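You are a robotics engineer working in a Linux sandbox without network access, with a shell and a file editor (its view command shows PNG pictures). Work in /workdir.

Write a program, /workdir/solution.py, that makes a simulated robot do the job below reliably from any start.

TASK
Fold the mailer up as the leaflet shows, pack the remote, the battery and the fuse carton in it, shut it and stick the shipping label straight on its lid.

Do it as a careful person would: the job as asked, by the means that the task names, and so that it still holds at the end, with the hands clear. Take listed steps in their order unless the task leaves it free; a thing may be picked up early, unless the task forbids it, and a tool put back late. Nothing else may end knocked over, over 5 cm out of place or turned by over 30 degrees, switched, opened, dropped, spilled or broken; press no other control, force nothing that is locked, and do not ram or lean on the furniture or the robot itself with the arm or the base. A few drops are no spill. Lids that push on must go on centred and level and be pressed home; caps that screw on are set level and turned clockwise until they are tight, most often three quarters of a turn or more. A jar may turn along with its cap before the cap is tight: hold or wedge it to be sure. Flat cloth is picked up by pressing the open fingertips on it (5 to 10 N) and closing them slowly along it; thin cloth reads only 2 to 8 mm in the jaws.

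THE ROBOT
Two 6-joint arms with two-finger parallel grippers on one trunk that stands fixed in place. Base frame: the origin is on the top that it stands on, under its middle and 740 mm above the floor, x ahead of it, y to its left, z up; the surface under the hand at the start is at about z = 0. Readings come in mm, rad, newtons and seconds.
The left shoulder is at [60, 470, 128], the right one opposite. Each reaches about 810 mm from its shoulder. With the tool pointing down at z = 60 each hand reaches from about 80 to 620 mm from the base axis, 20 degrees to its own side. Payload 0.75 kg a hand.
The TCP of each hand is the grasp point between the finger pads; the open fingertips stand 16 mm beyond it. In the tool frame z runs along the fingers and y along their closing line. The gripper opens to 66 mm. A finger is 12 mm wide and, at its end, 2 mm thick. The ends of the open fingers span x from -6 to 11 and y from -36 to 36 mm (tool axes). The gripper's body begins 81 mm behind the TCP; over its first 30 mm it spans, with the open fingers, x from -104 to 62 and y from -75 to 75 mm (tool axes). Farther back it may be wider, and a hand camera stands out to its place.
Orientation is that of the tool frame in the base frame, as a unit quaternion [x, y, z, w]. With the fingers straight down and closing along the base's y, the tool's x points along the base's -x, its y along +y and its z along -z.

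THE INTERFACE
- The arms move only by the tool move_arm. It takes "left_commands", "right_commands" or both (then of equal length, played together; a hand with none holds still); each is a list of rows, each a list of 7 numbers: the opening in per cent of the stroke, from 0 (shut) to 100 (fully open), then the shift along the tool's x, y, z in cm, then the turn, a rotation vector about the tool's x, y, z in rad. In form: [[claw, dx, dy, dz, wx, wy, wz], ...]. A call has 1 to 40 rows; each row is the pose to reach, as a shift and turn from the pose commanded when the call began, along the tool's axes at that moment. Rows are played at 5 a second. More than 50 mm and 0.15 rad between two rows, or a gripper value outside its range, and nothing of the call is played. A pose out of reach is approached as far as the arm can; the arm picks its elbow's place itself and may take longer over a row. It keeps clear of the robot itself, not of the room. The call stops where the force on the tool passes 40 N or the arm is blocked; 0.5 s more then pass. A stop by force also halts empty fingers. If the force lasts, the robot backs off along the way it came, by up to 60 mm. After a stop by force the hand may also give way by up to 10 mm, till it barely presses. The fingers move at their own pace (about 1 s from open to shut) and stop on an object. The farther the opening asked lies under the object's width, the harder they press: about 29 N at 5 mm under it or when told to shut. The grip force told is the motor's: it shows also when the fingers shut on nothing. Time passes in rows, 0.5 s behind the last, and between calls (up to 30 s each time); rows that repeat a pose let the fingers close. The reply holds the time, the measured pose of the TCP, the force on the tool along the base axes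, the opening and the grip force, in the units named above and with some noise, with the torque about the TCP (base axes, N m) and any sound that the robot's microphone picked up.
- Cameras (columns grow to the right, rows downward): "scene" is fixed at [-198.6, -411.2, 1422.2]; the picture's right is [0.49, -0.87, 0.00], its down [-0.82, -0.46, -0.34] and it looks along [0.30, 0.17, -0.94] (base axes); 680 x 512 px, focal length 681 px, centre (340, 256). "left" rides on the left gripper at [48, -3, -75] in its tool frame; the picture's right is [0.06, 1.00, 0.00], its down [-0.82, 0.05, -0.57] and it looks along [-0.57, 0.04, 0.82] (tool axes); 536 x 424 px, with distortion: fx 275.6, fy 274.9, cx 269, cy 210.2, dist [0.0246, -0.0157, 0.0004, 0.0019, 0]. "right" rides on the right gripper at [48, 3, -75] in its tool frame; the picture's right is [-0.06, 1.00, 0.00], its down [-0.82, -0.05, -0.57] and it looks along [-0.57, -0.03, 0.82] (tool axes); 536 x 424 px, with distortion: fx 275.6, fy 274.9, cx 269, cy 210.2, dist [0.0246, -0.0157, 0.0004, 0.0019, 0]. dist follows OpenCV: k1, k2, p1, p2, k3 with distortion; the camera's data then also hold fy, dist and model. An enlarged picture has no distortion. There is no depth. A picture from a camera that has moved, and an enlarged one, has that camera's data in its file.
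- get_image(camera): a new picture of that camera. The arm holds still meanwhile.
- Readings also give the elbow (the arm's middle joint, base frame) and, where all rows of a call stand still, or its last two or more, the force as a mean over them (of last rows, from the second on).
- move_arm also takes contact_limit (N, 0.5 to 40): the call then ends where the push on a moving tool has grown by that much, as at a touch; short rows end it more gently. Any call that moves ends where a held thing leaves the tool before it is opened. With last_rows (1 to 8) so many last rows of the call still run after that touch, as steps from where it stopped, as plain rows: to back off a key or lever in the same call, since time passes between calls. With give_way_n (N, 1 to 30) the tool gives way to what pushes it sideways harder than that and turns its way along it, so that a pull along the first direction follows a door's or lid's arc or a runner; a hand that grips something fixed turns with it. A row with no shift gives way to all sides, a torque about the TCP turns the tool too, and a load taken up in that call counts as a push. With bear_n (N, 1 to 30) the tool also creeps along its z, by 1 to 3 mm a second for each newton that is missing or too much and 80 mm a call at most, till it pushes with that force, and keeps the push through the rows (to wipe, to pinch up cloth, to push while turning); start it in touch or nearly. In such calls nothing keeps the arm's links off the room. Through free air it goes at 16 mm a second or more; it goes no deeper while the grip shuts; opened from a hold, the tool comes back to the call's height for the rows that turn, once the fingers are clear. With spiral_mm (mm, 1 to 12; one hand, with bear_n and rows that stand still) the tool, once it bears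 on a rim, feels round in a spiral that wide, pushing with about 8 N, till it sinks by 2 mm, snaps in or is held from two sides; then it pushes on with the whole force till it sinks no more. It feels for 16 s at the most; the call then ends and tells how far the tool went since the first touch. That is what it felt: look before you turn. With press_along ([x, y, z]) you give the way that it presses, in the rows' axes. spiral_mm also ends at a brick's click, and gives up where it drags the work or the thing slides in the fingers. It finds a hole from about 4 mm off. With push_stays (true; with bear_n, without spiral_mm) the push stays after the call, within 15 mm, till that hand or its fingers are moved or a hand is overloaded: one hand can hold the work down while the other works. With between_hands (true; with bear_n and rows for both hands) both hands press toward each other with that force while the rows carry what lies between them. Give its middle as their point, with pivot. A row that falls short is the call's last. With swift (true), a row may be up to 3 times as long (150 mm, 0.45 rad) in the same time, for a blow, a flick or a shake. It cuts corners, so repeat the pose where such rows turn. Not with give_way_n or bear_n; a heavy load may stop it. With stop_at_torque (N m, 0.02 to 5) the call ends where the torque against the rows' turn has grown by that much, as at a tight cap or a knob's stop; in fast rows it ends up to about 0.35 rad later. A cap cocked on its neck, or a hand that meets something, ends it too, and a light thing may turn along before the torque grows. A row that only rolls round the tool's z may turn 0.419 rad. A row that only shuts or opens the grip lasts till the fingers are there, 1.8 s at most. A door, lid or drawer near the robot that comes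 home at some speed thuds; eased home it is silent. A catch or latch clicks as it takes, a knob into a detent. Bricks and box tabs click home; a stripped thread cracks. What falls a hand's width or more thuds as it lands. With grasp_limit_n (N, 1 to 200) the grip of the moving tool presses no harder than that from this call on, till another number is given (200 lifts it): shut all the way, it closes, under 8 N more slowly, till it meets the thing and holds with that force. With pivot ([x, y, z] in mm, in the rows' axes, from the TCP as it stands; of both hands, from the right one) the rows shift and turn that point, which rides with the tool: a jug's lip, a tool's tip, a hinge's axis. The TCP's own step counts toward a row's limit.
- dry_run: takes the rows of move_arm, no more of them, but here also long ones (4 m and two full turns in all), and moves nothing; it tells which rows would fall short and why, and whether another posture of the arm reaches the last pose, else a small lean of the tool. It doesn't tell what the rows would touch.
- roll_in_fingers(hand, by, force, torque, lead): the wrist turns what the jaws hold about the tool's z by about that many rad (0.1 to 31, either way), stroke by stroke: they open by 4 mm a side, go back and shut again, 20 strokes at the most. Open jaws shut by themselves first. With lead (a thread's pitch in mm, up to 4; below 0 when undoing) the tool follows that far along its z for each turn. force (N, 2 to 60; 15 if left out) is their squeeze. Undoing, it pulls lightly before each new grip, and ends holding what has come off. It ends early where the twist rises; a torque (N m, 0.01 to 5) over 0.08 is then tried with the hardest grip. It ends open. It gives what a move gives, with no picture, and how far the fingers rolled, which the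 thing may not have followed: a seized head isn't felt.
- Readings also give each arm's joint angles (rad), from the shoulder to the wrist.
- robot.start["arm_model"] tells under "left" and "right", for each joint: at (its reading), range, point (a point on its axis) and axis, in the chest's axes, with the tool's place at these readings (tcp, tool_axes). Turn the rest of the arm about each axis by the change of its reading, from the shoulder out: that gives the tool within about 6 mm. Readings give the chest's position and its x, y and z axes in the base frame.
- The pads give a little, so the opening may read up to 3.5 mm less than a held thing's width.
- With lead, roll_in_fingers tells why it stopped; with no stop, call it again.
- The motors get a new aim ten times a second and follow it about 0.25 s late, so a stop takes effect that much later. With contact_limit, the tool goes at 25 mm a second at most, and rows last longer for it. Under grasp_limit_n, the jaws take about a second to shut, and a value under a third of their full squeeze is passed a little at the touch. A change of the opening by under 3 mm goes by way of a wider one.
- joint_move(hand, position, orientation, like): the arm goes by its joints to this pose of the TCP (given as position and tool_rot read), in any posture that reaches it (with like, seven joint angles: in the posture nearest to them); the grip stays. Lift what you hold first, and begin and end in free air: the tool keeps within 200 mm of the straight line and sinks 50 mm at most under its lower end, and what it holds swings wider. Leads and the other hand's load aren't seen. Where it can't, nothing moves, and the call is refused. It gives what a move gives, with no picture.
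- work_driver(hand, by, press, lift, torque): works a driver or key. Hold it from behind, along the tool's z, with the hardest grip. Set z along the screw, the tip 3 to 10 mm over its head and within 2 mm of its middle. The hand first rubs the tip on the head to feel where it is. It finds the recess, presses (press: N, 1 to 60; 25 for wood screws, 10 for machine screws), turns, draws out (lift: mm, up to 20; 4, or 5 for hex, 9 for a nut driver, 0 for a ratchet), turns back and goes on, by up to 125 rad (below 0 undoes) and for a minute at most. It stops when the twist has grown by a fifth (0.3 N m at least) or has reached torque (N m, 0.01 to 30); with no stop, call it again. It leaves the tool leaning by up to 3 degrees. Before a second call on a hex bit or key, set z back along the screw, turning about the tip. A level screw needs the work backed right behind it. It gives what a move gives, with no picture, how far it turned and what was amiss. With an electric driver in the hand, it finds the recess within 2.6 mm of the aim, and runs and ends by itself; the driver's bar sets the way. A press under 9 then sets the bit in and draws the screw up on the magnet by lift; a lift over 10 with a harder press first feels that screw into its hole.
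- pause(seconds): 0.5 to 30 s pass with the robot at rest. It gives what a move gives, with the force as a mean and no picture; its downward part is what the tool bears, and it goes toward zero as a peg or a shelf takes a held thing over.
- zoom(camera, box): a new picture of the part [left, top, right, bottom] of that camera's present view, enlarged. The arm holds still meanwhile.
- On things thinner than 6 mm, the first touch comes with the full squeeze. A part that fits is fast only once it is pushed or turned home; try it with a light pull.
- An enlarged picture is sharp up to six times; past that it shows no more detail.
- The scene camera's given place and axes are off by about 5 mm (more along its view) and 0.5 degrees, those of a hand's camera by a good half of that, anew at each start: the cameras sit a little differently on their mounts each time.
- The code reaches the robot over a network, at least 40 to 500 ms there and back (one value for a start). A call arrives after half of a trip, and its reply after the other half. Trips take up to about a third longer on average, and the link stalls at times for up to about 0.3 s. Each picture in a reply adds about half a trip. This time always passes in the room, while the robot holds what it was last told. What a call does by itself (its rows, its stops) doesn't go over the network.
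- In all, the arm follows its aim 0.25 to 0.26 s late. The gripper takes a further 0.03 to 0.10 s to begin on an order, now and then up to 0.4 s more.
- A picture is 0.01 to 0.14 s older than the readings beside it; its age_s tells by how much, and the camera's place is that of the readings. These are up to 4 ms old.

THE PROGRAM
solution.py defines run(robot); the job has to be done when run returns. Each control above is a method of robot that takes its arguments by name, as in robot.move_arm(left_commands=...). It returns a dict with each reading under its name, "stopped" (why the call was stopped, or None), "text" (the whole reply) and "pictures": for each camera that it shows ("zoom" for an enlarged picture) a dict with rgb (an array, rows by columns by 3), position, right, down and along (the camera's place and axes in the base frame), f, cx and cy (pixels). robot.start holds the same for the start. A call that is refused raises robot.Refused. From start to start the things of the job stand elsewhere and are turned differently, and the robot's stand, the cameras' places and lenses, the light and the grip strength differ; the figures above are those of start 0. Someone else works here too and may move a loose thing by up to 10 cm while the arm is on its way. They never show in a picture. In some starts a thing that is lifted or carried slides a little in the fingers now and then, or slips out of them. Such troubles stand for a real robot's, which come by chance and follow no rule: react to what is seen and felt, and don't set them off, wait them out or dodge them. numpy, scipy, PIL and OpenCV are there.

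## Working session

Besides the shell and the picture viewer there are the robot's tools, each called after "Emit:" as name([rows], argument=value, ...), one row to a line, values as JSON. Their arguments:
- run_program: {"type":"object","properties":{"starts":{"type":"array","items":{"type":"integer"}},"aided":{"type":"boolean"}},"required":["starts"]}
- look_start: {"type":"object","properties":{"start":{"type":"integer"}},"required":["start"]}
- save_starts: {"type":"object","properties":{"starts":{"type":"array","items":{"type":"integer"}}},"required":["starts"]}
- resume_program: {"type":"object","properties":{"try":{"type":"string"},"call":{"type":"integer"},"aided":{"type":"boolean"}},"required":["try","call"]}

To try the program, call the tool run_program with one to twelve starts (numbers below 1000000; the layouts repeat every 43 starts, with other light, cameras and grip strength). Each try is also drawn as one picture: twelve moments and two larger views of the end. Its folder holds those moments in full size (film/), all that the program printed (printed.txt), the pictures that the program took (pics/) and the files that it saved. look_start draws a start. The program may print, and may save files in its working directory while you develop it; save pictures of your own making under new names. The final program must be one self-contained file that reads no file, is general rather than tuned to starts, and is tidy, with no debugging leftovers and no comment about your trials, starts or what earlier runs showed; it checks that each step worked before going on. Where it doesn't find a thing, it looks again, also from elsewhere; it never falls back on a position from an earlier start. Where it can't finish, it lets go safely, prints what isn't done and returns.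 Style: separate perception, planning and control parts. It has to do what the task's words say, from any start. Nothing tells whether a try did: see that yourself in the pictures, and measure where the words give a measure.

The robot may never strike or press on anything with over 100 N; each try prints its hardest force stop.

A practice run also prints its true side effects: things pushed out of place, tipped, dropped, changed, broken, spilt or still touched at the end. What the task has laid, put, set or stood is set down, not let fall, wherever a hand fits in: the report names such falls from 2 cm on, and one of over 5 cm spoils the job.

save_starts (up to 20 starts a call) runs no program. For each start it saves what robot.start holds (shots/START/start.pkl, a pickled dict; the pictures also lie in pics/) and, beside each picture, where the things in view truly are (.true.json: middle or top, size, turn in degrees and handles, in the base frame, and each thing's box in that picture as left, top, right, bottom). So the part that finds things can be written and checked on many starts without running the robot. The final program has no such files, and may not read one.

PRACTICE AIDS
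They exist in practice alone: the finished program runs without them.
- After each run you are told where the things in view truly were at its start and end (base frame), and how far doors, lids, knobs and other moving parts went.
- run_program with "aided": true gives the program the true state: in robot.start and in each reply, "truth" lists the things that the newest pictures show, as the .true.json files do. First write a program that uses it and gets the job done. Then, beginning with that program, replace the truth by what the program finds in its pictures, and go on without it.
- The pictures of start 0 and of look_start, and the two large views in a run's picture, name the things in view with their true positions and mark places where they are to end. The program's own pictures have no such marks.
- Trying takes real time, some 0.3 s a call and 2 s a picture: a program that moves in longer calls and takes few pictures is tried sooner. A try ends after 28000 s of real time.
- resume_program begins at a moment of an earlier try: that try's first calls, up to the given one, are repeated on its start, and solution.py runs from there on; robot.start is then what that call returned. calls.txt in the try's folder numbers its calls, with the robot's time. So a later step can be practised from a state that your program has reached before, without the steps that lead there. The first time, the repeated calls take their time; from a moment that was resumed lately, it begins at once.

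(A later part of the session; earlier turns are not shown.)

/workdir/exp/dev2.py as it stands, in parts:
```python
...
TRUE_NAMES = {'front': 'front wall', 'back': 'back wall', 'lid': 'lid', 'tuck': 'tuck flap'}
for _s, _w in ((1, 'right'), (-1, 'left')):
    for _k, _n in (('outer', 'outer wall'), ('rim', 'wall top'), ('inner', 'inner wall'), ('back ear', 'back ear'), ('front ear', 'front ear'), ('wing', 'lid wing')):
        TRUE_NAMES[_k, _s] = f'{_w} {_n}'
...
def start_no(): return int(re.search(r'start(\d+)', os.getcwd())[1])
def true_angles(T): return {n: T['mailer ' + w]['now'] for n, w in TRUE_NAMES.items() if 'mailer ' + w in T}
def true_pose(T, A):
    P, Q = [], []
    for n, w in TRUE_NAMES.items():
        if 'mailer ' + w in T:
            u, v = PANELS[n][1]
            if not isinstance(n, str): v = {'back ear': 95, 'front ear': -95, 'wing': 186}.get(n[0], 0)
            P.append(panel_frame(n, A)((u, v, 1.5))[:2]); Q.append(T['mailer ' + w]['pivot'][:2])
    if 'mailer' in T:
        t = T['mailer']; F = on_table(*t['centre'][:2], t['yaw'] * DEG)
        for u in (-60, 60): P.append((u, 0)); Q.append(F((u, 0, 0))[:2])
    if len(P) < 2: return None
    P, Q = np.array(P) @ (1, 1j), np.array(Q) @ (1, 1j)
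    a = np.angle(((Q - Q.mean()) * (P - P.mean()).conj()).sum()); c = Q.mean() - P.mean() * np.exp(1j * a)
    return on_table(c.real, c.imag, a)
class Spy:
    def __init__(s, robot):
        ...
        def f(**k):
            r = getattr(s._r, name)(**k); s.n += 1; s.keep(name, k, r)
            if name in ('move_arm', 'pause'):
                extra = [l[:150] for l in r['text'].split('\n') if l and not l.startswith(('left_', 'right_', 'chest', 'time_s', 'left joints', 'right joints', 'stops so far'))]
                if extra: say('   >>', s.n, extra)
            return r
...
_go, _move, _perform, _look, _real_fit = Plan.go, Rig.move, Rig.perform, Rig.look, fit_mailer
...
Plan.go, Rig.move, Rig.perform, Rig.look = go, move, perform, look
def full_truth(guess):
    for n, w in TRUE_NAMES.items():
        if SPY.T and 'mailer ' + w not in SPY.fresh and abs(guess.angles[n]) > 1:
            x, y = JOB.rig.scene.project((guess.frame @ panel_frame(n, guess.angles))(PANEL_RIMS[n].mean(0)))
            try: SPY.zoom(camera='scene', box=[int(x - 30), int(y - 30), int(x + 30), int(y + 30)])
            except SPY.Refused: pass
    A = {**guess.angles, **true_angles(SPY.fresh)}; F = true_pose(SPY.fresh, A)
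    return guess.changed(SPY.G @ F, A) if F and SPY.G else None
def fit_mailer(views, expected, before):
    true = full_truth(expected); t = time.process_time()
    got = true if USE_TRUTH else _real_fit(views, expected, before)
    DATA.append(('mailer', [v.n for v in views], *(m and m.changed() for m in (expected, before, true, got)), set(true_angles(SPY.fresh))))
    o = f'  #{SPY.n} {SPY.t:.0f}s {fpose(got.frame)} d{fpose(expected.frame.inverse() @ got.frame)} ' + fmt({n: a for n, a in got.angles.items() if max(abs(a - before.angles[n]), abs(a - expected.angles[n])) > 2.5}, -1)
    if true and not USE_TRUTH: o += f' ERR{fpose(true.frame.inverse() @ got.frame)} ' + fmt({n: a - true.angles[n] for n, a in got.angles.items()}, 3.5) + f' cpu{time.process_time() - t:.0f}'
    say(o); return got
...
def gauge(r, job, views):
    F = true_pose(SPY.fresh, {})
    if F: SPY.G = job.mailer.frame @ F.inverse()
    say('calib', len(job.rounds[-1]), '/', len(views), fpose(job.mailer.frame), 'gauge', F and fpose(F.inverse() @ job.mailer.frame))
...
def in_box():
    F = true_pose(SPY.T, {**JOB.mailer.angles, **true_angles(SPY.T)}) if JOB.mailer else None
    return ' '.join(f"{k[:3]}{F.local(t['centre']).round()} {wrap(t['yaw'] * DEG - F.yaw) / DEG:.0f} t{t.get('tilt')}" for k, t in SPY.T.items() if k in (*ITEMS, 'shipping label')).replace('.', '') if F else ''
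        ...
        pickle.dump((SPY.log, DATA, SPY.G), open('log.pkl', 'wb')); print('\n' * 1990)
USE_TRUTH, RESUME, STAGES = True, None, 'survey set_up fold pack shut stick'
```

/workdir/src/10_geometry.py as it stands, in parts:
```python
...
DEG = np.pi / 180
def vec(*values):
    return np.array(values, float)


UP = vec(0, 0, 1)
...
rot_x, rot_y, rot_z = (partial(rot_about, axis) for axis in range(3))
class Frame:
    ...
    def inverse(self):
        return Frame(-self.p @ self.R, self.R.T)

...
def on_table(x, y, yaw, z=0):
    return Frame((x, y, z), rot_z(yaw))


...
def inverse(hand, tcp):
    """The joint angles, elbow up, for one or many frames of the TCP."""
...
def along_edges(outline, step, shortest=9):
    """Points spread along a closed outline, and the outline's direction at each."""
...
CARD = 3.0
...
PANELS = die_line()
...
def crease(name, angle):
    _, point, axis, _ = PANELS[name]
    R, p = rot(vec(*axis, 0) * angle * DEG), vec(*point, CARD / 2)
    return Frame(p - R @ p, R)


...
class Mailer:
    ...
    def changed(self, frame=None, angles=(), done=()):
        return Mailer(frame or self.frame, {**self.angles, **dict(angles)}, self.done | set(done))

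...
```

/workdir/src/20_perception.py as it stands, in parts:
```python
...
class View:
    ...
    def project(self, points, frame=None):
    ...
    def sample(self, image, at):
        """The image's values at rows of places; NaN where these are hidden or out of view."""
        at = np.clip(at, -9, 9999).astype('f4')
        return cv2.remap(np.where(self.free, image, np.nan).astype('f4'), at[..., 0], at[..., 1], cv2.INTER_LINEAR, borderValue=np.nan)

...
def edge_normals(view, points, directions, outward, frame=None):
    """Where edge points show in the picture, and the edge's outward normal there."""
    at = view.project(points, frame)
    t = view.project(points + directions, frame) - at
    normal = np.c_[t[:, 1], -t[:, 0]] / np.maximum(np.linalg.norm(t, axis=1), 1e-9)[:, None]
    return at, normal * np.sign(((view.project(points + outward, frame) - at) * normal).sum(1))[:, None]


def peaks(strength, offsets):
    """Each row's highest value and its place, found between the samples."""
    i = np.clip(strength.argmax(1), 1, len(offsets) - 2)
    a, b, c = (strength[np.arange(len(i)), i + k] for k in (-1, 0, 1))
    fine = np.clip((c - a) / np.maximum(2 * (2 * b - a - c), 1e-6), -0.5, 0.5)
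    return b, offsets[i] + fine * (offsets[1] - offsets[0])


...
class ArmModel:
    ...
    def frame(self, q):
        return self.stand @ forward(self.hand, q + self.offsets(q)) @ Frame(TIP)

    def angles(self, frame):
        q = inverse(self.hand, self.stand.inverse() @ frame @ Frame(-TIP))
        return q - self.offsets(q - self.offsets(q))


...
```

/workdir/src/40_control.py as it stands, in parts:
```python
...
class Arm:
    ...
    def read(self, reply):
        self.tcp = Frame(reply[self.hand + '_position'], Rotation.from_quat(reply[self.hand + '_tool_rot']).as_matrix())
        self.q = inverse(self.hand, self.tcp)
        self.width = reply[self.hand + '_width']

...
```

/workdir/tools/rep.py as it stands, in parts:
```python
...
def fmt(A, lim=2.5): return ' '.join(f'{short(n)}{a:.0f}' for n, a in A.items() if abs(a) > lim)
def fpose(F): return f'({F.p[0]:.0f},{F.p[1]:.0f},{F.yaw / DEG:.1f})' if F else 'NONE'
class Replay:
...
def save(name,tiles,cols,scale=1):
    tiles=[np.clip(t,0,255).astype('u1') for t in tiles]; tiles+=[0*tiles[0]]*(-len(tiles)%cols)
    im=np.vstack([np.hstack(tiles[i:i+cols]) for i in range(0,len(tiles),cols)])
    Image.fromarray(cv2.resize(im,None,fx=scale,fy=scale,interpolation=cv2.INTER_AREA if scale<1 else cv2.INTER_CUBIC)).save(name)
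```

View /tmp/a.png

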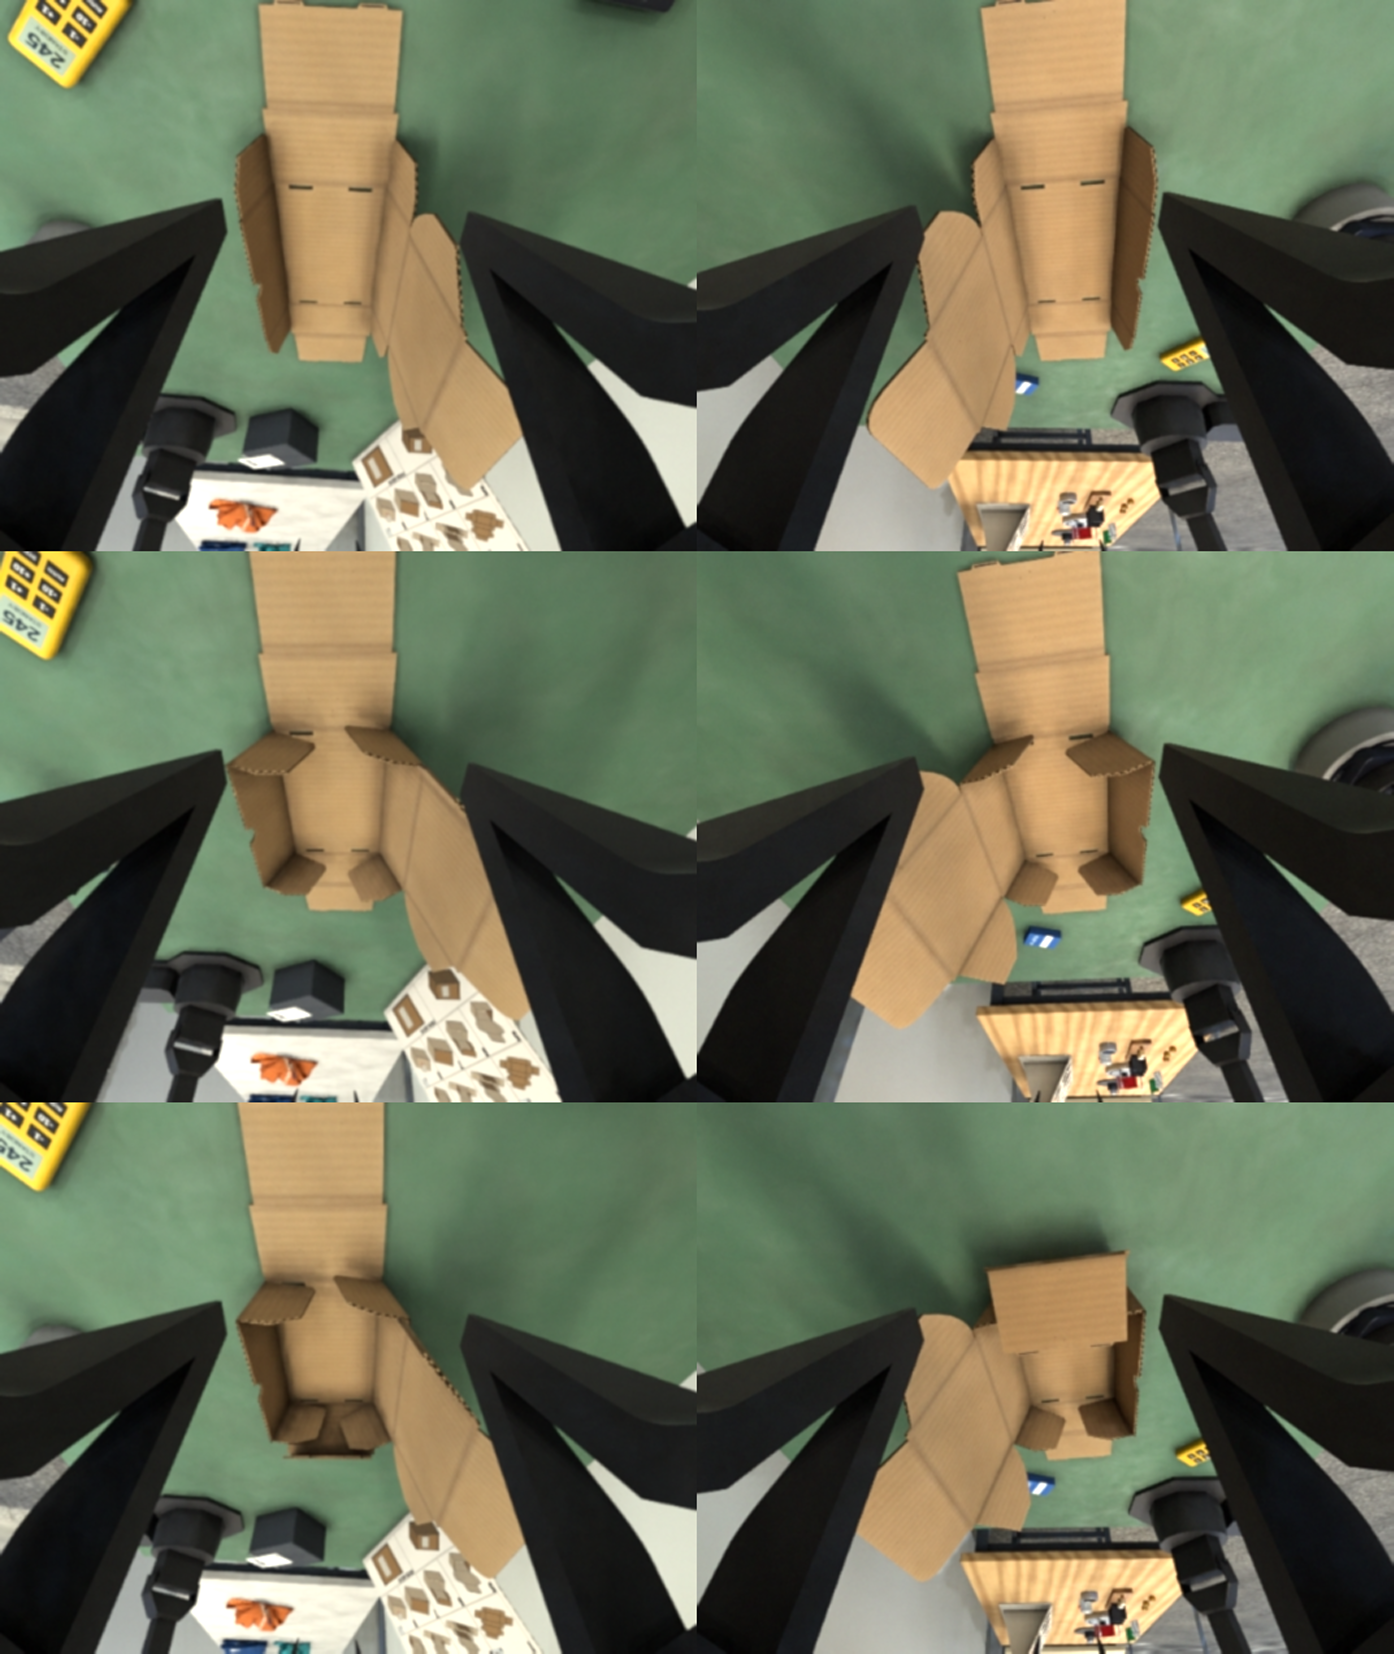

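```bash
cd /workdir && cat > src/25_mailer.py <<'E'
# ---- The mailer as it folds: its die line, hinged at the creases, is matched to the pictures
CREASES = list(PANELS)[1:]
FOLD_RANGE = {'front': (-4, 110), 'back': (-4, 110), 'lid': (-30, 110), 'tuck': (-40, 130), 'outer': (-4, 100),
              'rim': (-10, 100), 'inner': (-10, 125), 'front ear': (-30, 130), 'back ear': (-30, 130), 'wing': (-30, 130)}


class Sheet:
    """The die line's corners and edges, for a state: the pose (x, y, degrees) followed by the creases' angles."""
    MIDDLE = 350

    def __init__(self):
        outlines = [np.array([(u, v, CARD / 2) for u, v in panel[3]]) for panel in PANELS.values()]
        rims = [along_edges(outline, 7, 4) for outline in outlines]
        self.corners, self.splits = np.concatenate(outlines), np.cumsum([len(outline) for outline in outlines])[:-1]
        self.points, self.directions = (np.concatenate(part) for part in zip(*rims))
        self.corner_panel = np.repeat(np.arange(len(PANELS)), [len(outline) for outline in outlines])
        self.panel = np.repeat(np.arange(len(PANELS)), [len(points) for points, _ in rims])
        self.outward = np.cross(self.directions, UP)
        self.chart = np.full((2 * self.MIDDLE + 1,) * 2, -1, 'i2')
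        for i, outline in enumerate(outlines):
            cv2.fillPoly(self.chart, [(outline[:, :2] + self.MIDDLE).round().astype('i4')], i)
        self.parents = np.array([-2] + [list(PANELS).index(PANELS[name][0]) for name in CREASES])
        beside = self.panel_at(self.points + 1.4 * self.outward)
        self.hinge = np.where(self.parents[self.panel] == beside, self.panel, beside * (beside > 0) * (self.parents[beside] == self.panel))

    def panel_at(self, flat):
        cells = np.clip(flat[..., :2] + self.MIDDLE + 0.5, 0, 2 * self.MIDDLE).astype(int)
        return self.chart[cells[..., 1], cells[..., 0]]

    def frames(self, state):
        frames = [on_table(state[0], state[1], state[2] * DEG)]
        for name, parent, angle in zip(CREASES, self.parents[1:], state[3:]):
            frames.append(frames[parent] @ crease(name, angle))
        return np.array([f.R for f in frames]), np.array([f.p for f in frames])

    @staticmethod
    def placed(frames, flat, panel):
        return np.einsum('nij,nj->ni', frames[0][panel], flat) + frames[1][panel]

    def edges(self, view, state, frames):
        """The edge points that a view should show, as they lie flat, and their numbers."""
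        R, p = frames
        eyes = np.einsum('ki,kij->kj', view.frame.p - p, R)
        to_eye = eyes[self.panel] - self.points
        flat = self.points - np.outer(np.sign(to_eye[:, 2] * (to_eye * self.outward).sum(1)), UP * CARD / 2)
        some = np.flatnonzero((self.hinge == 0) | (np.abs(state[2 + self.hinge]) > 25))
        points = self.placed(frames, flat[some], self.panel[some])
        rays = (points - view.frame.p) @ R
        share = (CARD / 2 - eyes[:, 2:]) / (rays[..., 2] + 1e-9)
        crossed = self.panel_at(eyes[:, None] + rays * share[..., None]) == np.arange(len(R))[:, None]
        some = some[~(crossed & (share > 0) & (share < 0.98)).any(0)]
        return flat[some], some


SHEET = Sheet()


class Evidence:
    """What one view says for or against a state of the mailer."""
    WAYS = 8

    def __init__(self, view):
        self.view = view
        self.votes = (np.where(view.card, 1, -1) * view.free).astype('f4')
        self.layers = np.log(view.rgb[..., 0] + 15), 2.5 * view.hue
        gx, gy = (np.array([cv2.Sobel(layer, -1, *order, scale=1 / 8) for layer in self.layers]) for order in ((1, 0), (0, 1)))
        self.edginess = []
        for angle in np.arange(self.WAYS) * np.pi / self.WAYS:
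            across, along = (np.abs(gy * np.cos(a) - gx * np.sin(a)) for a in (angle, angle + np.pi / 2))
            strength = np.clip((across - along).max(0) / 0.03 - 0.3, 0, 1).astype('f4')
            self.edginess.append(np.pad((cv2.GaussianBlur(cv2.dilate(strength, np.ones((3, 3))), (0, 0), 1) - 0.45) * view.free, 1))
        self.edginess = np.array(self.edginess)

    def overlap(self, frames):
        covered = np.zeros(self.votes.shape, 'u1')
        at = np.clip(self.view.project(SHEET.placed(frames, SHEET.corners, SHEET.corner_panel)), -3000, 3000)
        for polygon in np.split((at * 16).astype('i4'), SHEET.splits):
            cv2.fillPoly(covered, [polygon], 1, shift=4)
        return cv2.mean(self.votes, covered)[0] * cv2.countNonZero(covered)

    def edge_match(self, state, frames):
        flat, some = SHEET.edges(self.view, state, frames)
        at, ahead = (self.view.project(SHEET.placed(frames, flat + step * SHEET.directions[some], SHEET.panel[some])) for step in (0, 7))
        run = (ahead - at) @ (1, 1j)
        ways = np.round(np.angle(run) / np.pi * self.WAYS).astype(int) % self.WAYS
        x, y = np.clip(at + 1.5, 0, vec(*self.edginess.shape[:0:-1]) - 1).astype(int).T
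        _, cell, crowd = np.unique((x // 6 * 200 + y // 6) * self.WAYS + ways, return_inverse=True, return_counts=True)
        return (self.edginess[ways, y, x] * np.minimum(np.abs(run), 7 / crowd[cell])).sum()

    def snapped(self, state, frames, reach):
        """Edge points as they lie flat, their panels, where an edge shows near each, its normal and its weight."""
        flat, some = SHEET.edges(self.view, state, frames)
        panel, turned = SHEET.panel[some], (frames[0], 0 * frames[1])
        at, normal = edge_normals(self.view, SHEET.placed(frames, flat, panel),
                                  *(SHEET.placed(turned, v[some], panel) for v in (SHEET.directions, SHEET.outward)))
        offsets = np.arange(-reach - 1.5, reach + 1.6, 0.5)
        levels = np.array([self.view.sample(layer, at[:, None] + offsets[None, :, None] * normal[:, None])
                           for layer in (self.view.rgb[..., 0], 2 * self.view.redness)])
        steps = np.nan_to_num(np.abs(levels[..., 4:] - levels[..., :-4]).sum(0) / (levels[0].mean(1)[:, None] + 15))
        strength, offset = peaks(steps * (1 - 0.3 * (offsets[2:-2] / reach) ** 2), offsets[2:-2])
        found = (strength > 0.08) & (np.abs(offset) < reach)
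        weight = np.minimum(strength / 0.3, 1) * np.where(SHEET.hinge[some], 0.5, 1)
        return [part[found] for part in (flat, panel, at + offset[:, None] * normal, normal, weight)]


def state_of(mailer):
    return vec(*mailer.frame.p[:2], mailer.frame.yaw / DEG, *(mailer.angles[name] for name in CREASES))


class MailerFit:
    """Finds the state that the views show, leaning to what was expected or to what was before."""

    def __init__(self, views, expected, before):
        self.evidence, self.expected, self.before = [Evidence(view) for view in views], state_of(expected), state_of(before)

    def score(self, state, edges=True):
        frames = SHEET.frames(state)
        surprise = np.minimum(np.abs(state - self.expected), np.abs(state - self.before) + 10)[3:]
        return sum(e.overlap(frames) / 8 + (edges and e.edge_match(state, frames)) for e in self.evidence) - 8 * np.log1p(surprise / 8).sum()

    def climb(self, state, moves, sizes, edges=True):
        best = self.score(state, edges)
        for size in sizes:
            for move in (size * s * move for move in moves for s in (1, -1)):
                while (score := self.score(state + move, edges)) > best:
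                    best, state = score, state + move
        return state

    def scan(self, state, names, grid):
        tried = np.tile(state, (len(grid) + 1, 1))
        tried[1:, [3 + CREASES.index(name) for name in names]] = np.reshape(grid, (len(grid), -1))
        moves = [self.move({name: 1}) for name in names]
        found = self.climb(max(tried[1:], key=self.score), moves, (4, 2))
        return max(found, self.climb(state, moves, [2]), key=self.score)

    @staticmethod
    def move(angles):
        return vec(0, 0, 0, *(angles.get(name, 0) for name in CREASES))

    def refine(self, state, reaches):
        for reach in reaches:
            pairs = [(e.view, *e.snapped(state, SHEET.frames(state), reach)) for e in self.evidence]

            def misfit(x):
                frames = SHEET.frames(x)
                return np.concatenate([((view.project(SHEET.placed(frames, flat, panel)) - seen) * normal).sum(1) * weight
                                       for view, flat, panel, seen, normal, weight in pairs] + [(x - state) * 0.25])

            state = least_squares(misfit, state, loss='cauchy', f_scale=reach / 4, max_nfev=4).x
        return state

    def solve(self):
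        slides = np.eye(len(self.expected))[:3] * vec(1, 1, 0.4)[:, None]
        state = max((self.climb(start, slides, (16, 8, 8, 4, 4, 2), False) for start in (self.expected, self.before)), key=self.score)
        for sweep in range(2):
            for name in CREASES:
                if name == 'lid' and state[3 + CREASES.index(name)] > 20:
                    state = self.scan(state, ('lid', 'tuck'), list(product(range(0, 101, 10), range(0, 121, 20))))
                if name[0] == 'outer' and not sweep:
                    grid = [(outer, 0.4 * curl, 0.6 * curl) for outer, curl in product(range(0, 91, 10), range(0, 181, 30))]
                    state = self.scan(state, [(part, name[1]) for part in ('outer', 'rim', 'inner')], grid)
                state = self.scan(state, [name], np.arange(*FOLD_RANGE.get(name) or FOLD_RANGE[name[0]], 8))
            state = self.refine(self.climb(state, slides, (2, 1)), (6, 4, 3))
        return state


def fit_mailer(views, expected, before):
    x, y, yaw, *angles = MailerFit(views, expected, before).solve()
    return expected.changed(on_table(x, y, yaw * DEG), zip(CREASES, angles))


E
cat > tools/fitm.py <<'E'
"""fitm.py run [first last] [-p]: chain the mailer fit over a run's observations; -p draws /tmp/a.png"""
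from rep import *
args=[a for a in sys.argv[1:] if a[0]!='-']; R=Replay(args[0]); lo,hi=map(int,args[1:3]) if len(args)>1 else (0,9999)
tiles=[]; prev=None
def draw(v,m):
    s=state_of(m); fr=SHEET.frames(s); flat,some=SHEET.edges(v,s,fr); at=v.project(SHEET.placed(fr,flat,SHEET.panel[some]))
    im=cv2.resize(np.clip(v.rgb*1.3,0,255).astype('u1'),None,fx=2,fy=2,interpolation=cv2.INTER_CUBIC)
    for (x,y),h in zip(at,SHEET.hinge[some]): cv2.circle(im,(int((2*x+.5)*16),int((2*y+.5)*16)),20,(0,255,255) if h else (255,0,255),-1,shift=4)
    return im[:800,230:850]
for e in R.data:
    if e[0]=='mailer' and lo<=e[1][0]<=hi:
        _,ns,exp,bef,true,got,fresh=e; views=[R.view(n) for n in ns]; t=time.process_time()
        m=fit_mailer(views,exp,bef); t=time.process_time()-t
        o=f'{ns[0]} {fpose(m.frame)} d{fpose(exp.frame.inverse()@m.frame)} {fmt(m.angles)}'
        if true:
            D=true.frame.inverse()@m.frame; o+=f' | ERR {D.p[0]:.1f} {D.p[1]:.1f} {D.yaw/DEG:.1f} '+fmt({n:a-true.angles[n] for n,a in m.angles.items() if n in fresh})
        print(o,f'[{t:.1f}s]',flush=True)
        if '-p' in sys.argv: tiles+=[draw(v,m) for v in views]
if tiles: save('/tmp/a.png',tiles,2 if len(tiles)<3 else 4,1 if len(tiles)<3 else .75)
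E
cd tools; python3 fitm.py 033_start2 0 240
```

```text
51 (335,-42,21.7) d(-8,-1,0.5) B3 L-5 T3 beL4 | ERR -0.3 0.7 -0.1 B3 L-5 T3 [4.5s]
59 (276,27,-68.6) d(30,-28,14.4) iL3 | ERR -0.1 -0.4 0.0 iL3 [4.0s]
67 (298,36,-81.2) d(23,-4,1.8) T3 | ERR -0.2 -0.0 -0.1 iR3 [4.0s]
75 (295,49,-82.4) d(11,-7,0.6)  | ERR -0.2 -0.3 -0.1  [4.8s]
83 (295,55,-82.9) d(5,-6,0.1) T3 iR3 | ERR 0.3 -0.3 -0.2 iR3 [4.6s]
109 (296,56,-83.0) d(-0,2,-0.3) F79 | ERR 0.1 0.8 0.0  [4.7s]
130 (297,56,-82.1) d(0,2,0.9) F74 B76 T-16 wL9 | ERR 0.0 -3.6 0.3  [4.4s]
146 (305,51,-90.2) d(6,4,-7.8) F62 B76 T-14 beL71 feL91 wL37 | ERR -0.3 4.1 -0.2  [5.0s]
162 (308,54,-86.2) d(-4,7,3.7) F62 B67 T-16 beR69 feR91 beL71 feL91 wL37 | ERR 0.2 -2.6 -0.1  [4.0s]
196 (309,53,-82.6) d(1,-2,3.5) F79 B72 T-16 oR49 rR31 iR70 beR70 feR91 beL71 feL91 wL34 | ERR 1.0 -11.5 1.6 rR-3 iR4 [6.1s]
222 (335,23,-99.6) d(34,11,-15.5) F67 B68 T-17 oR24 rR38 iR57 beR69 feR85 beL71 feL91 wL37 | ERR 1.0 -14.1 2.5 rR6 iR-6 [5.9s]
234 (292,26,-91.1) d(-11,7,-1.1) F63 B68 T-15 oR26 rR38 iR57 beR68 feR83 beL71 feL91 wL37 | ERR -0.3 -12.0 -0.7 rR6 iR-6 [5.9s]
```

```bash
cd /workdir/tools && python3 - <<'E'
from rep import *
R=Replay('033_start2')
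for t in R.byn[196][3]['truth']: print(t)
E
python3 fitm.py 033_start2 160 200 -p
```

```text
{'name': 'mailer', 'centre': [312.0, 55.0, 2.0], 'size': [196.0, 118.0, 3.0], 'yaw': -83.0, 'tilt': 0, 'foot_top_z': [0.0, 3.0]}
{'name': 'remote', 'centre': [74.0, 259.0, 8.0], 'size': [48.0, 100.0, 16.0], 'yaw': 138.0, 'tilt': 0, 'foot_top_z': [0.0, 17.0]}
{'name': 'mailer inside', 'top': [316.0, 55.0, 3.0], 'size': [152.0, 91.0], 'yaw': -83.0}
{'name': 'battery', 'centre': [471.0, 359.0, 8.0], 'size': [40.0, 66.0, 16.0], 'yaw': 92.0, 'tilt': 0, 'foot_top_z': [0.0, 16.0]}
{'name': 'fuse carton', 'centre': [355.0, 378.0, 8.0], 'size': [42.0, 60.0, 16.0], 'yaw': -112.0, 'tilt': 0, 'foot_top_z': [0.0, 16.0]}
{'name': 'shipping label', 'centre': [232.0, -490.0, 75.0], 'size': [58.0, 80.0, 0.0], 'yaw': -55.0, 'tilt': 0, 'foot_top_z': [75.0, 76.0]}
{'name': 'mailer left lid wing', 'centre': [383.0, 173.0, 128.0], 'handles': [[369.0, 194.0, 144.0]], 'moves': 'turns', 'axis': [0.32, 0.04, 0.94], 'pivot': [400.0, 154.0, 121.0], 'now': 35.1, 'shut_open': [90.0, 0.0]}
{'name': 'mailer right lid wing', 'centre': [426.0, -45.0, 123.0], 'handles': [[433.0, -72.0, 134.0]], 'moves': 'turns', 'axis': [-0.32, -0.04, -0.94], 'pivot': [422.0, -19.0, 121.0], 'now': 0.8, 'shut_open': [90.0, 0.0]}
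{'name': 'mailer right inner wall', 'centre': [327.0, -60.0, 80.0], 'handles': [[324.0, -37.0, 94.0]], 'moves': 'turns', 'axis': [-0.99, -0.13, 0.0], 'pivot': [330.0, -90.0, 62.0], 'now': 65.8, 'shut_open': [90.0, 0.0]}
{'name': 'mailer right wall top', 'centre': [330.0, -90.0, 59.0], 'moves': 'turns', 'axis': [-0.99, -0.13, 0.0], 'pivot': [330.0, -89.0, 55.0], 'now': 34.2, 'shut_open': [90.0, 0.0]}
{'name': 'mailer left back ear', 'centre': [344.0, 163.0, 42.0], 'handles': [[324.0, 167.0, 45.0]], 'moves': 'turns', 'axis': [0.32, 0.04, 0.95], 'pivot': [370.0, 158.0, 36.0], 'now': 71.3, 'shut_open': [90.0, 0.0]}
{'name': 'mailer tuck flap', 'centre': [448.0, 72.0, 204.0], 'handles': [[461.0, 74.0, 223.0]], 'moves': 'turns', 'axis': [0.13, -0.99, 0.0], 'pivot': [430.0, 70.0, 177.0], 'now': -15.0, 'shut_open': [90.0, 0.0]}
{'name': 'mailer right outer wall', 'centre': [327.0, -66.0, 28.0], 'moves': 'turns', 'axis': [-0.99, -0.13, 0.0], 'pivot': [324.0, -43.0, 2.0], 'now': 48.8, 'shut_open': [90.0, 0.0]}
{'name': 'mailer right back ear', 'centre': [371.0, -42.0, 42.0], 'handles': [[352.0, -51.0, 45.0]], 'moves': 'turns', 'axis': [-0.32, -0.04, -0.95], 'pivot': [394.0, -30.0, 36.0], 'now': 71.2, 'shut_open': [90.0, 0.0]}
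{'name': 'mailer left inner wall', 'centre': [284.0, 264.0, 2.0], 'handles': [[281.0, 291.0, 2.0]], 'moves': 'turns', 'axis': [0.99, 0.13, 0.0], 'pivot': [289.0, 229.0, 2.0], 'now': 0.0, 'shut_open': [90.0, 0.0]}
{'name': 'mailer right front ear', 'centre': [284.0, -45.0, 40.0], 'handles': [[305.0, -42.0, 41.0]], 'moves': 'turns', 'axis': [-0.2, -0.03, 0.98], 'pivot': [258.0, -48.0, 37.0], 'now': 89.4, 'shut_open': [90.0, 0.0]}
162 (308,54,-86.2) d(-4,7,3.7) F62 B67 T-16 beR69 feR91 beL71 feL91 wL37 | ERR 0.2 -2.6 -0.1  [5.2s]
196 (309,53,-82.6) d(1,-2,3.5) F79 B72 T-16 oR49 rR31 iR70 beR70 feR91 beL71 feL91 wL34 | ERR 1.0 -11.5 1.6 rR-3 iR4 [4.2s]
```

View /tmp/a.png

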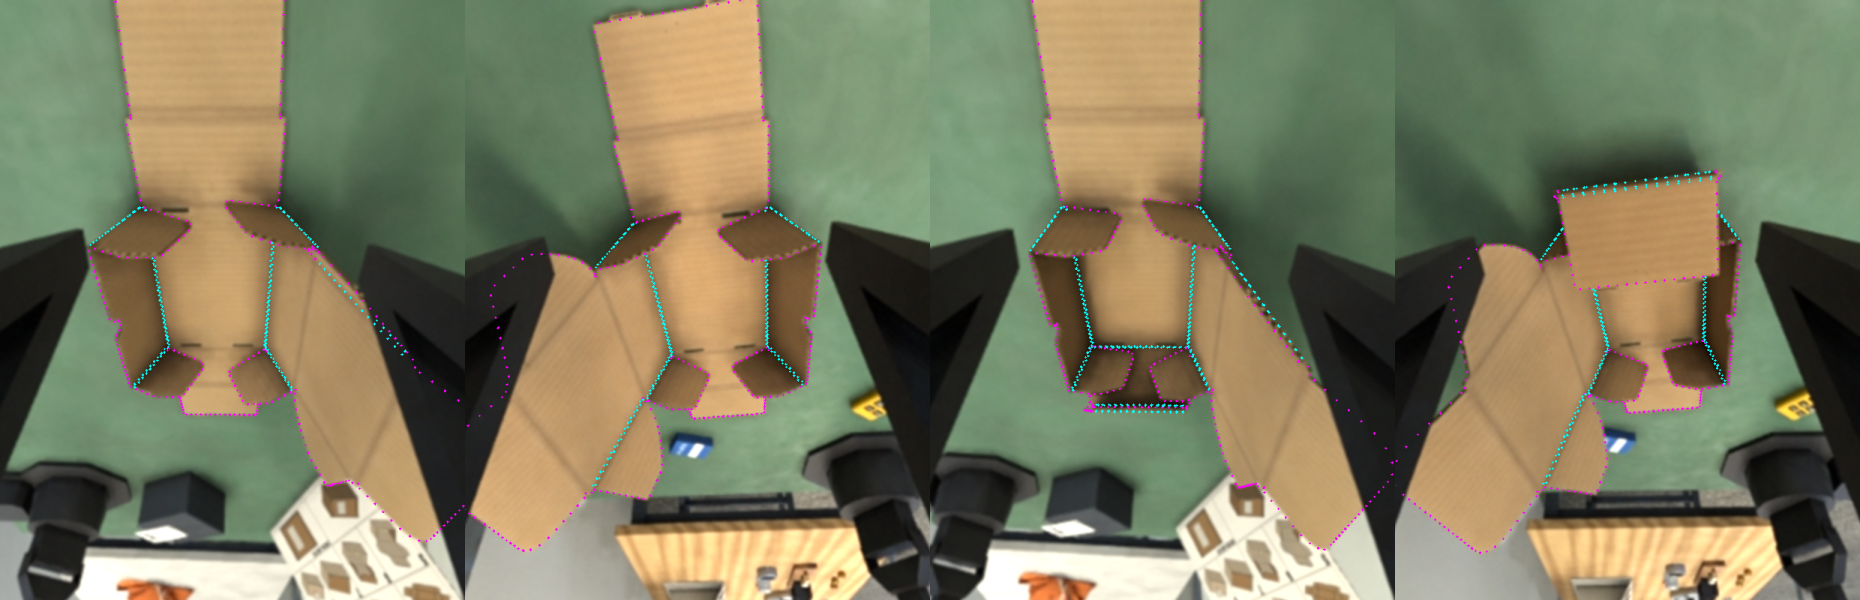

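```bash
cd /workdir && python3 - <<'E'
import re
s=open('exp/dev2.py').read()
s=s.replace("""def true_angles(T): return {n: T['mailer ' + w]['now'] for n, w in TRUE_NAMES.items() if 'mailer ' + w in T}
""","""def true_angles(T):
    A = {}
    if 'mailer' in T and T['mailer']['tilt'] < 2:
        R = rot_z(T['mailer']['yaw'] * DEG)
        for n, child, sign in (('front', 'front ear', -1), ('back', 'back ear', 1), ('lid', 'wing', 1)):
            for s in (1, -1):
                t = T.get('mailer ' + TRUE_NAMES[child, s])
                if t: a = np.array(t['axis']) @ R * -s * sign; A[n] = np.arctan2(a[2], a[1] * sign) / DEG; A[n] += 360 * (A[n] < -90)
        if 'mailer back wall' in T: A['back'] = T['mailer back wall']['now']
        if 'lid' in A:
            if 'back' in A: A['lid'] -= A['back']
            elif 'mailer lid' in T: A['back'] = A['lid'] - T['mailer lid']['now']
            else: del A['lid']
    return {**A, **{n: T['mailer ' + w]['now'] for n, w in TRUE_NAMES.items() if 'mailer ' + w in T}}
def chain_known(n, A): n = PANELS[n][0]; return n == 'floor' or (n in A and chain_known(n, A))
""")
s=s.replace("""        if 'mailer ' + w in T:
            u, v = PANELS""","""        if 'mailer ' + w in T and chain_known(n, A):
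            u, v = PANELS""")
a=s.index('def full_truth'); b=s.index('def fit_mailer')
s=s[:a]+"""def full_truth(guess):
    A = true_angles(SPY.fresh); F = true_pose(SPY.fresh, A)
    return guess.changed(SPY.G @ F, A) if F and SPY.G else None
"""+s[b:]
s=s.replace("""    true = full_truth(expected); t = time.process_time()
    got = true if USE_TRUTH else _real_fit(views, expected, before)
""","""    t = time.process_time(); got = _real_fit(views, expected, before); true = full_truth(got)
""").replace("if true and not USE_TRUTH: o += f' ERR{fpose(true.frame.inverse() @ got.frame)} ' + fmt({n: a - true.angles[n] for n, a in got.angles.items()}, 3.5) + f' cpu{time.process_time() - t:.0f}'",
"""if true:
        D, bad = true.frame.inverse() @ got.frame, fmt({n: a - true.angles[n] for n, a in got.angles.items() if n[0] not in ('rim', 'inner') or abs(a - true.angles[n]) > 9}, 4.5)
        if bad or np.linalg.norm(D.p) > 2 or abs(D.yaw) > 0.015: o += f' ERR{fpose(D)} ' + bad""")
s=s.replace("F = true_pose(SPY.fresh, {})","F = true_pose(SPY.fresh, dict.fromkeys(PANELS, 0))")
s=s.replace("F = true_pose(SPY.T, {**JOB.mailer.angles, **true_angles(SPY.T)}) if JOB.mailer else None","F = true_pose(SPY.T, {})")
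s=s.replace("USE_TRUTH, RESUME, STAGES = True, None,","RESUME, STAGES = None,")
open('exp/dev2.py','w').write(s)
r=open('tools/rep.py').read()
r+='''
_d=open('/workdir/exp/dev2.py').read(); exec(_d[_d.index('TRUE_NAMES = '):_d.index('def short')]+_d[_d.index('def true_angles'):_d.index('class Spy')])
def true_mailer(R,n):
    T={t['name']:t for k in (n-1,n) for t in R.byn[k][3].get('truth') or []}; A=true_angles(T); F=true_pose(T,A); return (R.G@F if F and R.G else None),A
'''
open('tools/rep.py','w').write(r)
f=open('tools/fitm.py').read()
f=f.replace("""        if true:
            D=true.frame.inverse()@m.frame; o+=f' | ERR {D.p[0]:.1f} {D.p[1]:.1f} {D.yaw/DEG:.1f} '+fmt({n:a-true.angles[n] for n,a in m.angles.items() if n in fresh})
        print(o,f'[{t:.1f}s]',flush=True)""","""        F,A=true_mailer(R,ns[-1]); bad=True
        if F:
            D=F.inverse()@m.frame; bad=fmt({n:m.angles[n]-a for n,a in A.items() if n[0] not in('rim','inner') or abs(m.angles[n]-a)>9},3.5); o+=f' | ERR {D.p[0]:.1f} {D.p[1]:.1f} {D.yaw/DEG:.1f} '+bad
            bad=bad or np.linalg.norm(D.p)>1.8 or abs(D.yaw)>.012
        if bad or '-q' not in sys.argv: print(o,f'[{t:.1f}s]',flush=True)""")
open('tools/fitm.py','w').write(f)
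E
cd tools; (for s in 13 15 ; do echo $s; python3 fitm.py 033_start$s 0 400 -q; done > /tmp/o1.txt &  for s in 22 5 7 0; do echo $s; python3 fitm.py 033_start$s 0 330 -q; done > /tmp/o2.txt; wait); cat /tmp/o1.txt /tmp/o2.txt
```

```text
13
177 (267,112,-91.3) d(10,-24,0.0) F79 B68 L3 oR49 rR12 iR82 beR69 feR85 wR38 iL-3 beL81 feL91 wL54 | ERR -0.5 0.2 0.0 rR-19 iR19 [4.6s]
226 (219,47,-78.4) d(40,-46,11.0) F77 B61 L4 oR26 rR44 iR52 beR70 feR84 wR41 beL80 feL90 wL52 | ERR 0.3 -0.1 0.1 rR11 iR-10 [5.6s]
15
180 (316,9,-94.0) d(7,-5,-2.1) F80 B75 T-24 oR49 rR23 iR76 beR72 feR91 wR10 beL75 feL90 wL42 | ERR -0.3 0.6 0.0 rR-11 [5.3s]
319 (237,-66,-73.3) d(31,-42,10.7) F68 B76 L7 T-21 oR21 rR50 iR51 beR66 feR87 wR11 beL75 feL90 wL43 | ERR 0.1 0.6 -0.0 rR17 iR-16 [6.3s]
366 (194,-43,-91.1) d(-32,-46,-14.8) F68 B72 L6 T-18 oR14 rR46 iR53 beR7 feR59 wR13 rL-3 beL86 feL99 wL38 | ERR -8.0 0.6 0.2 T4 iR-14 beR-60 beL10 feL10 wL5 [4.2s]
394 (170,33,-105.8) d(-69,-37,-14.1) F88 B79 L10 T-26 oR13 rR10 iR17 feR38 wR4 rL-6 iL-11 beL104 feL121 wL38 | ERR -48.9 2.8 1.2 F22 B10 L5 T-4 iR-49 beR-67 wR-8 iL-11 beL28 feL32 wL5 [4.0s]
22
257 (272,127,-69.4) d(7,2,5.3) F62 B70 L-3 T-33 rR4 beR80 feR80 wR5 oL85 rL22 iL32 beL81 feL50 wL84 | ERR -2.2 10.9 -3.1 F-13 B8 T-17 feR-9 wR-16 rL22 iL32 wL23 [6.0s]
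284 (306,154,-63.9) d(-14,35,3.3) F12 B67 L28 T-28 oR70 rR73 iR118 beR71 feR-33 wR82 oL-3 rL3 beL116 feL61 wL142 | ERR -15.6 31.6 12.1 F-66 L28 T-12 rR73 iR118 beR-8 wR61 beL37 feL-29 wL81 [5.4s]
311 (329,148,-74.6) d(-4,37,0.7) F47 B83 L-11 T-28 oR56 rR90 iR75 beR132 feR11 wR43 oL5 rL-8 iL-4 beL97 feL89 wL17 | ERR -10.8 22.4 6.8 F-21 B19 L-10 rR90 iR74 beR52 feR-77 wR22 beL18 feL5 wL-44 [6.2s]
325 (318,145,-82.1) d(-145,18,7.9) F25 B87 L-11 T-13 oR-12 rR-6 iR-6 beR37 feR37 wR12 beL90 feL92 wL127 | ERR -15.4 24.0 1.3 F-38 B24 L-11 T4 wR-10 beL11 feL8 wL67 [5.2s]
5
171 (268,-110,-77.9) d(5,3,3.4) F81 B75 L6 beR75 feR88 wR37 oL49 rL19 iL80 beL72 feL84 wL41 | ERR -0.2 -0.2 -0.0 rL-13 [7.0s]
184 (285,-62,-96.8) d(2,0,0.2) F81 B70 L6 beR72 feR87 wR37 oL47 rL24 iL80 beL75 feL87 wL40 | ERR -0.5 -0.3 -0.0 iL10 [6.1s]
197 (291,-55,-97.2) d(-6,6,-0.2) F81 B68 L6 beR73 feR87 wR38 oL48 rL21 iL81 beL76 feL86 wL44 | ERR -0.6 0.0 -0.1 rL-12 iL10 [5.9s]
223 (285,-55,-98.0) d(-5,-1,-1.0) F70 B68 L6 beR73 feR86 wR37 oL47 rL18 iL85 beL75 feL86 wL43 | ERR -0.8 0.1 -0.0 rL-14 iL15 [6.3s]
236 (285,-55,-98.0) d(-5,-1,-1.0) F70 B68 L6 beR73 feR86 wR38 oL47 rL24 iL80 beL75 feL86 wL43 | ERR -0.7 0.0 -0.1 iL9 [5.8s]
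249 (285,-55,-98.0) d(-5,-1,-1.0) F70 B68 L6 beR73 feR86 wR38 oL47 rL22 iL82 beL74 feL86 wL42 | ERR -0.7 -0.0 -0.1 rL-11 iL11 [5.2s]
262 (285,-55,-98.1) d(-5,-1,-1.1) F70 B68 L6 beR73 feR86 wR38 oL47 rL19 iL85 beL74 feL86 wL42 | ERR -0.7 0.1 -0.1 rL-13 iL14 [4.4s]
275 (285,-55,-98.1) d(-5,-1,-1.1) F70 B68 L6 beR73 feR86 wR38 oL47 rL20 iL84 beL74 feL86 wL42 | ERR -0.9 -0.0 -0.1 rL-13 iL13 [4.4s]
288 (285,-55,-98.0) d(-5,-1,-1.0) F70 B68 L6 beR73 feR86 wR38 oL47 rL24 iL80 beL74 feL86 wL43 | ERR -0.7 0.0 -0.1 iL9 [4.8s]
301 (285,-55,-98.0) d(-4,-1,-1.0) F70 B68 L6 beR73 feR86 wR38 oL47 rL22 iL76 beL74 feL85 wL43 | ERR -0.6 0.0 0.0 rL-11 [7.7s]
314 (285,-55,-98.1) d(-5,-1,-1.1) F70 B67 L6 beR73 feR86 wR38 oL47 rL21 iL83 beL75 feL86 wL43 | ERR -0.8 0.2 -0.1 rL-11 iL12 [7.9s]
7
184 (259,85,-87.0) d(2,-2,-2.6) F80 B76 T-9 oR50 rR19 iR86 beR76 feR91 wR44 beL73 feL91 wL40 | ERR -0.6 -0.1 0.0 rR-16 iR16 [4.3s]
0
```

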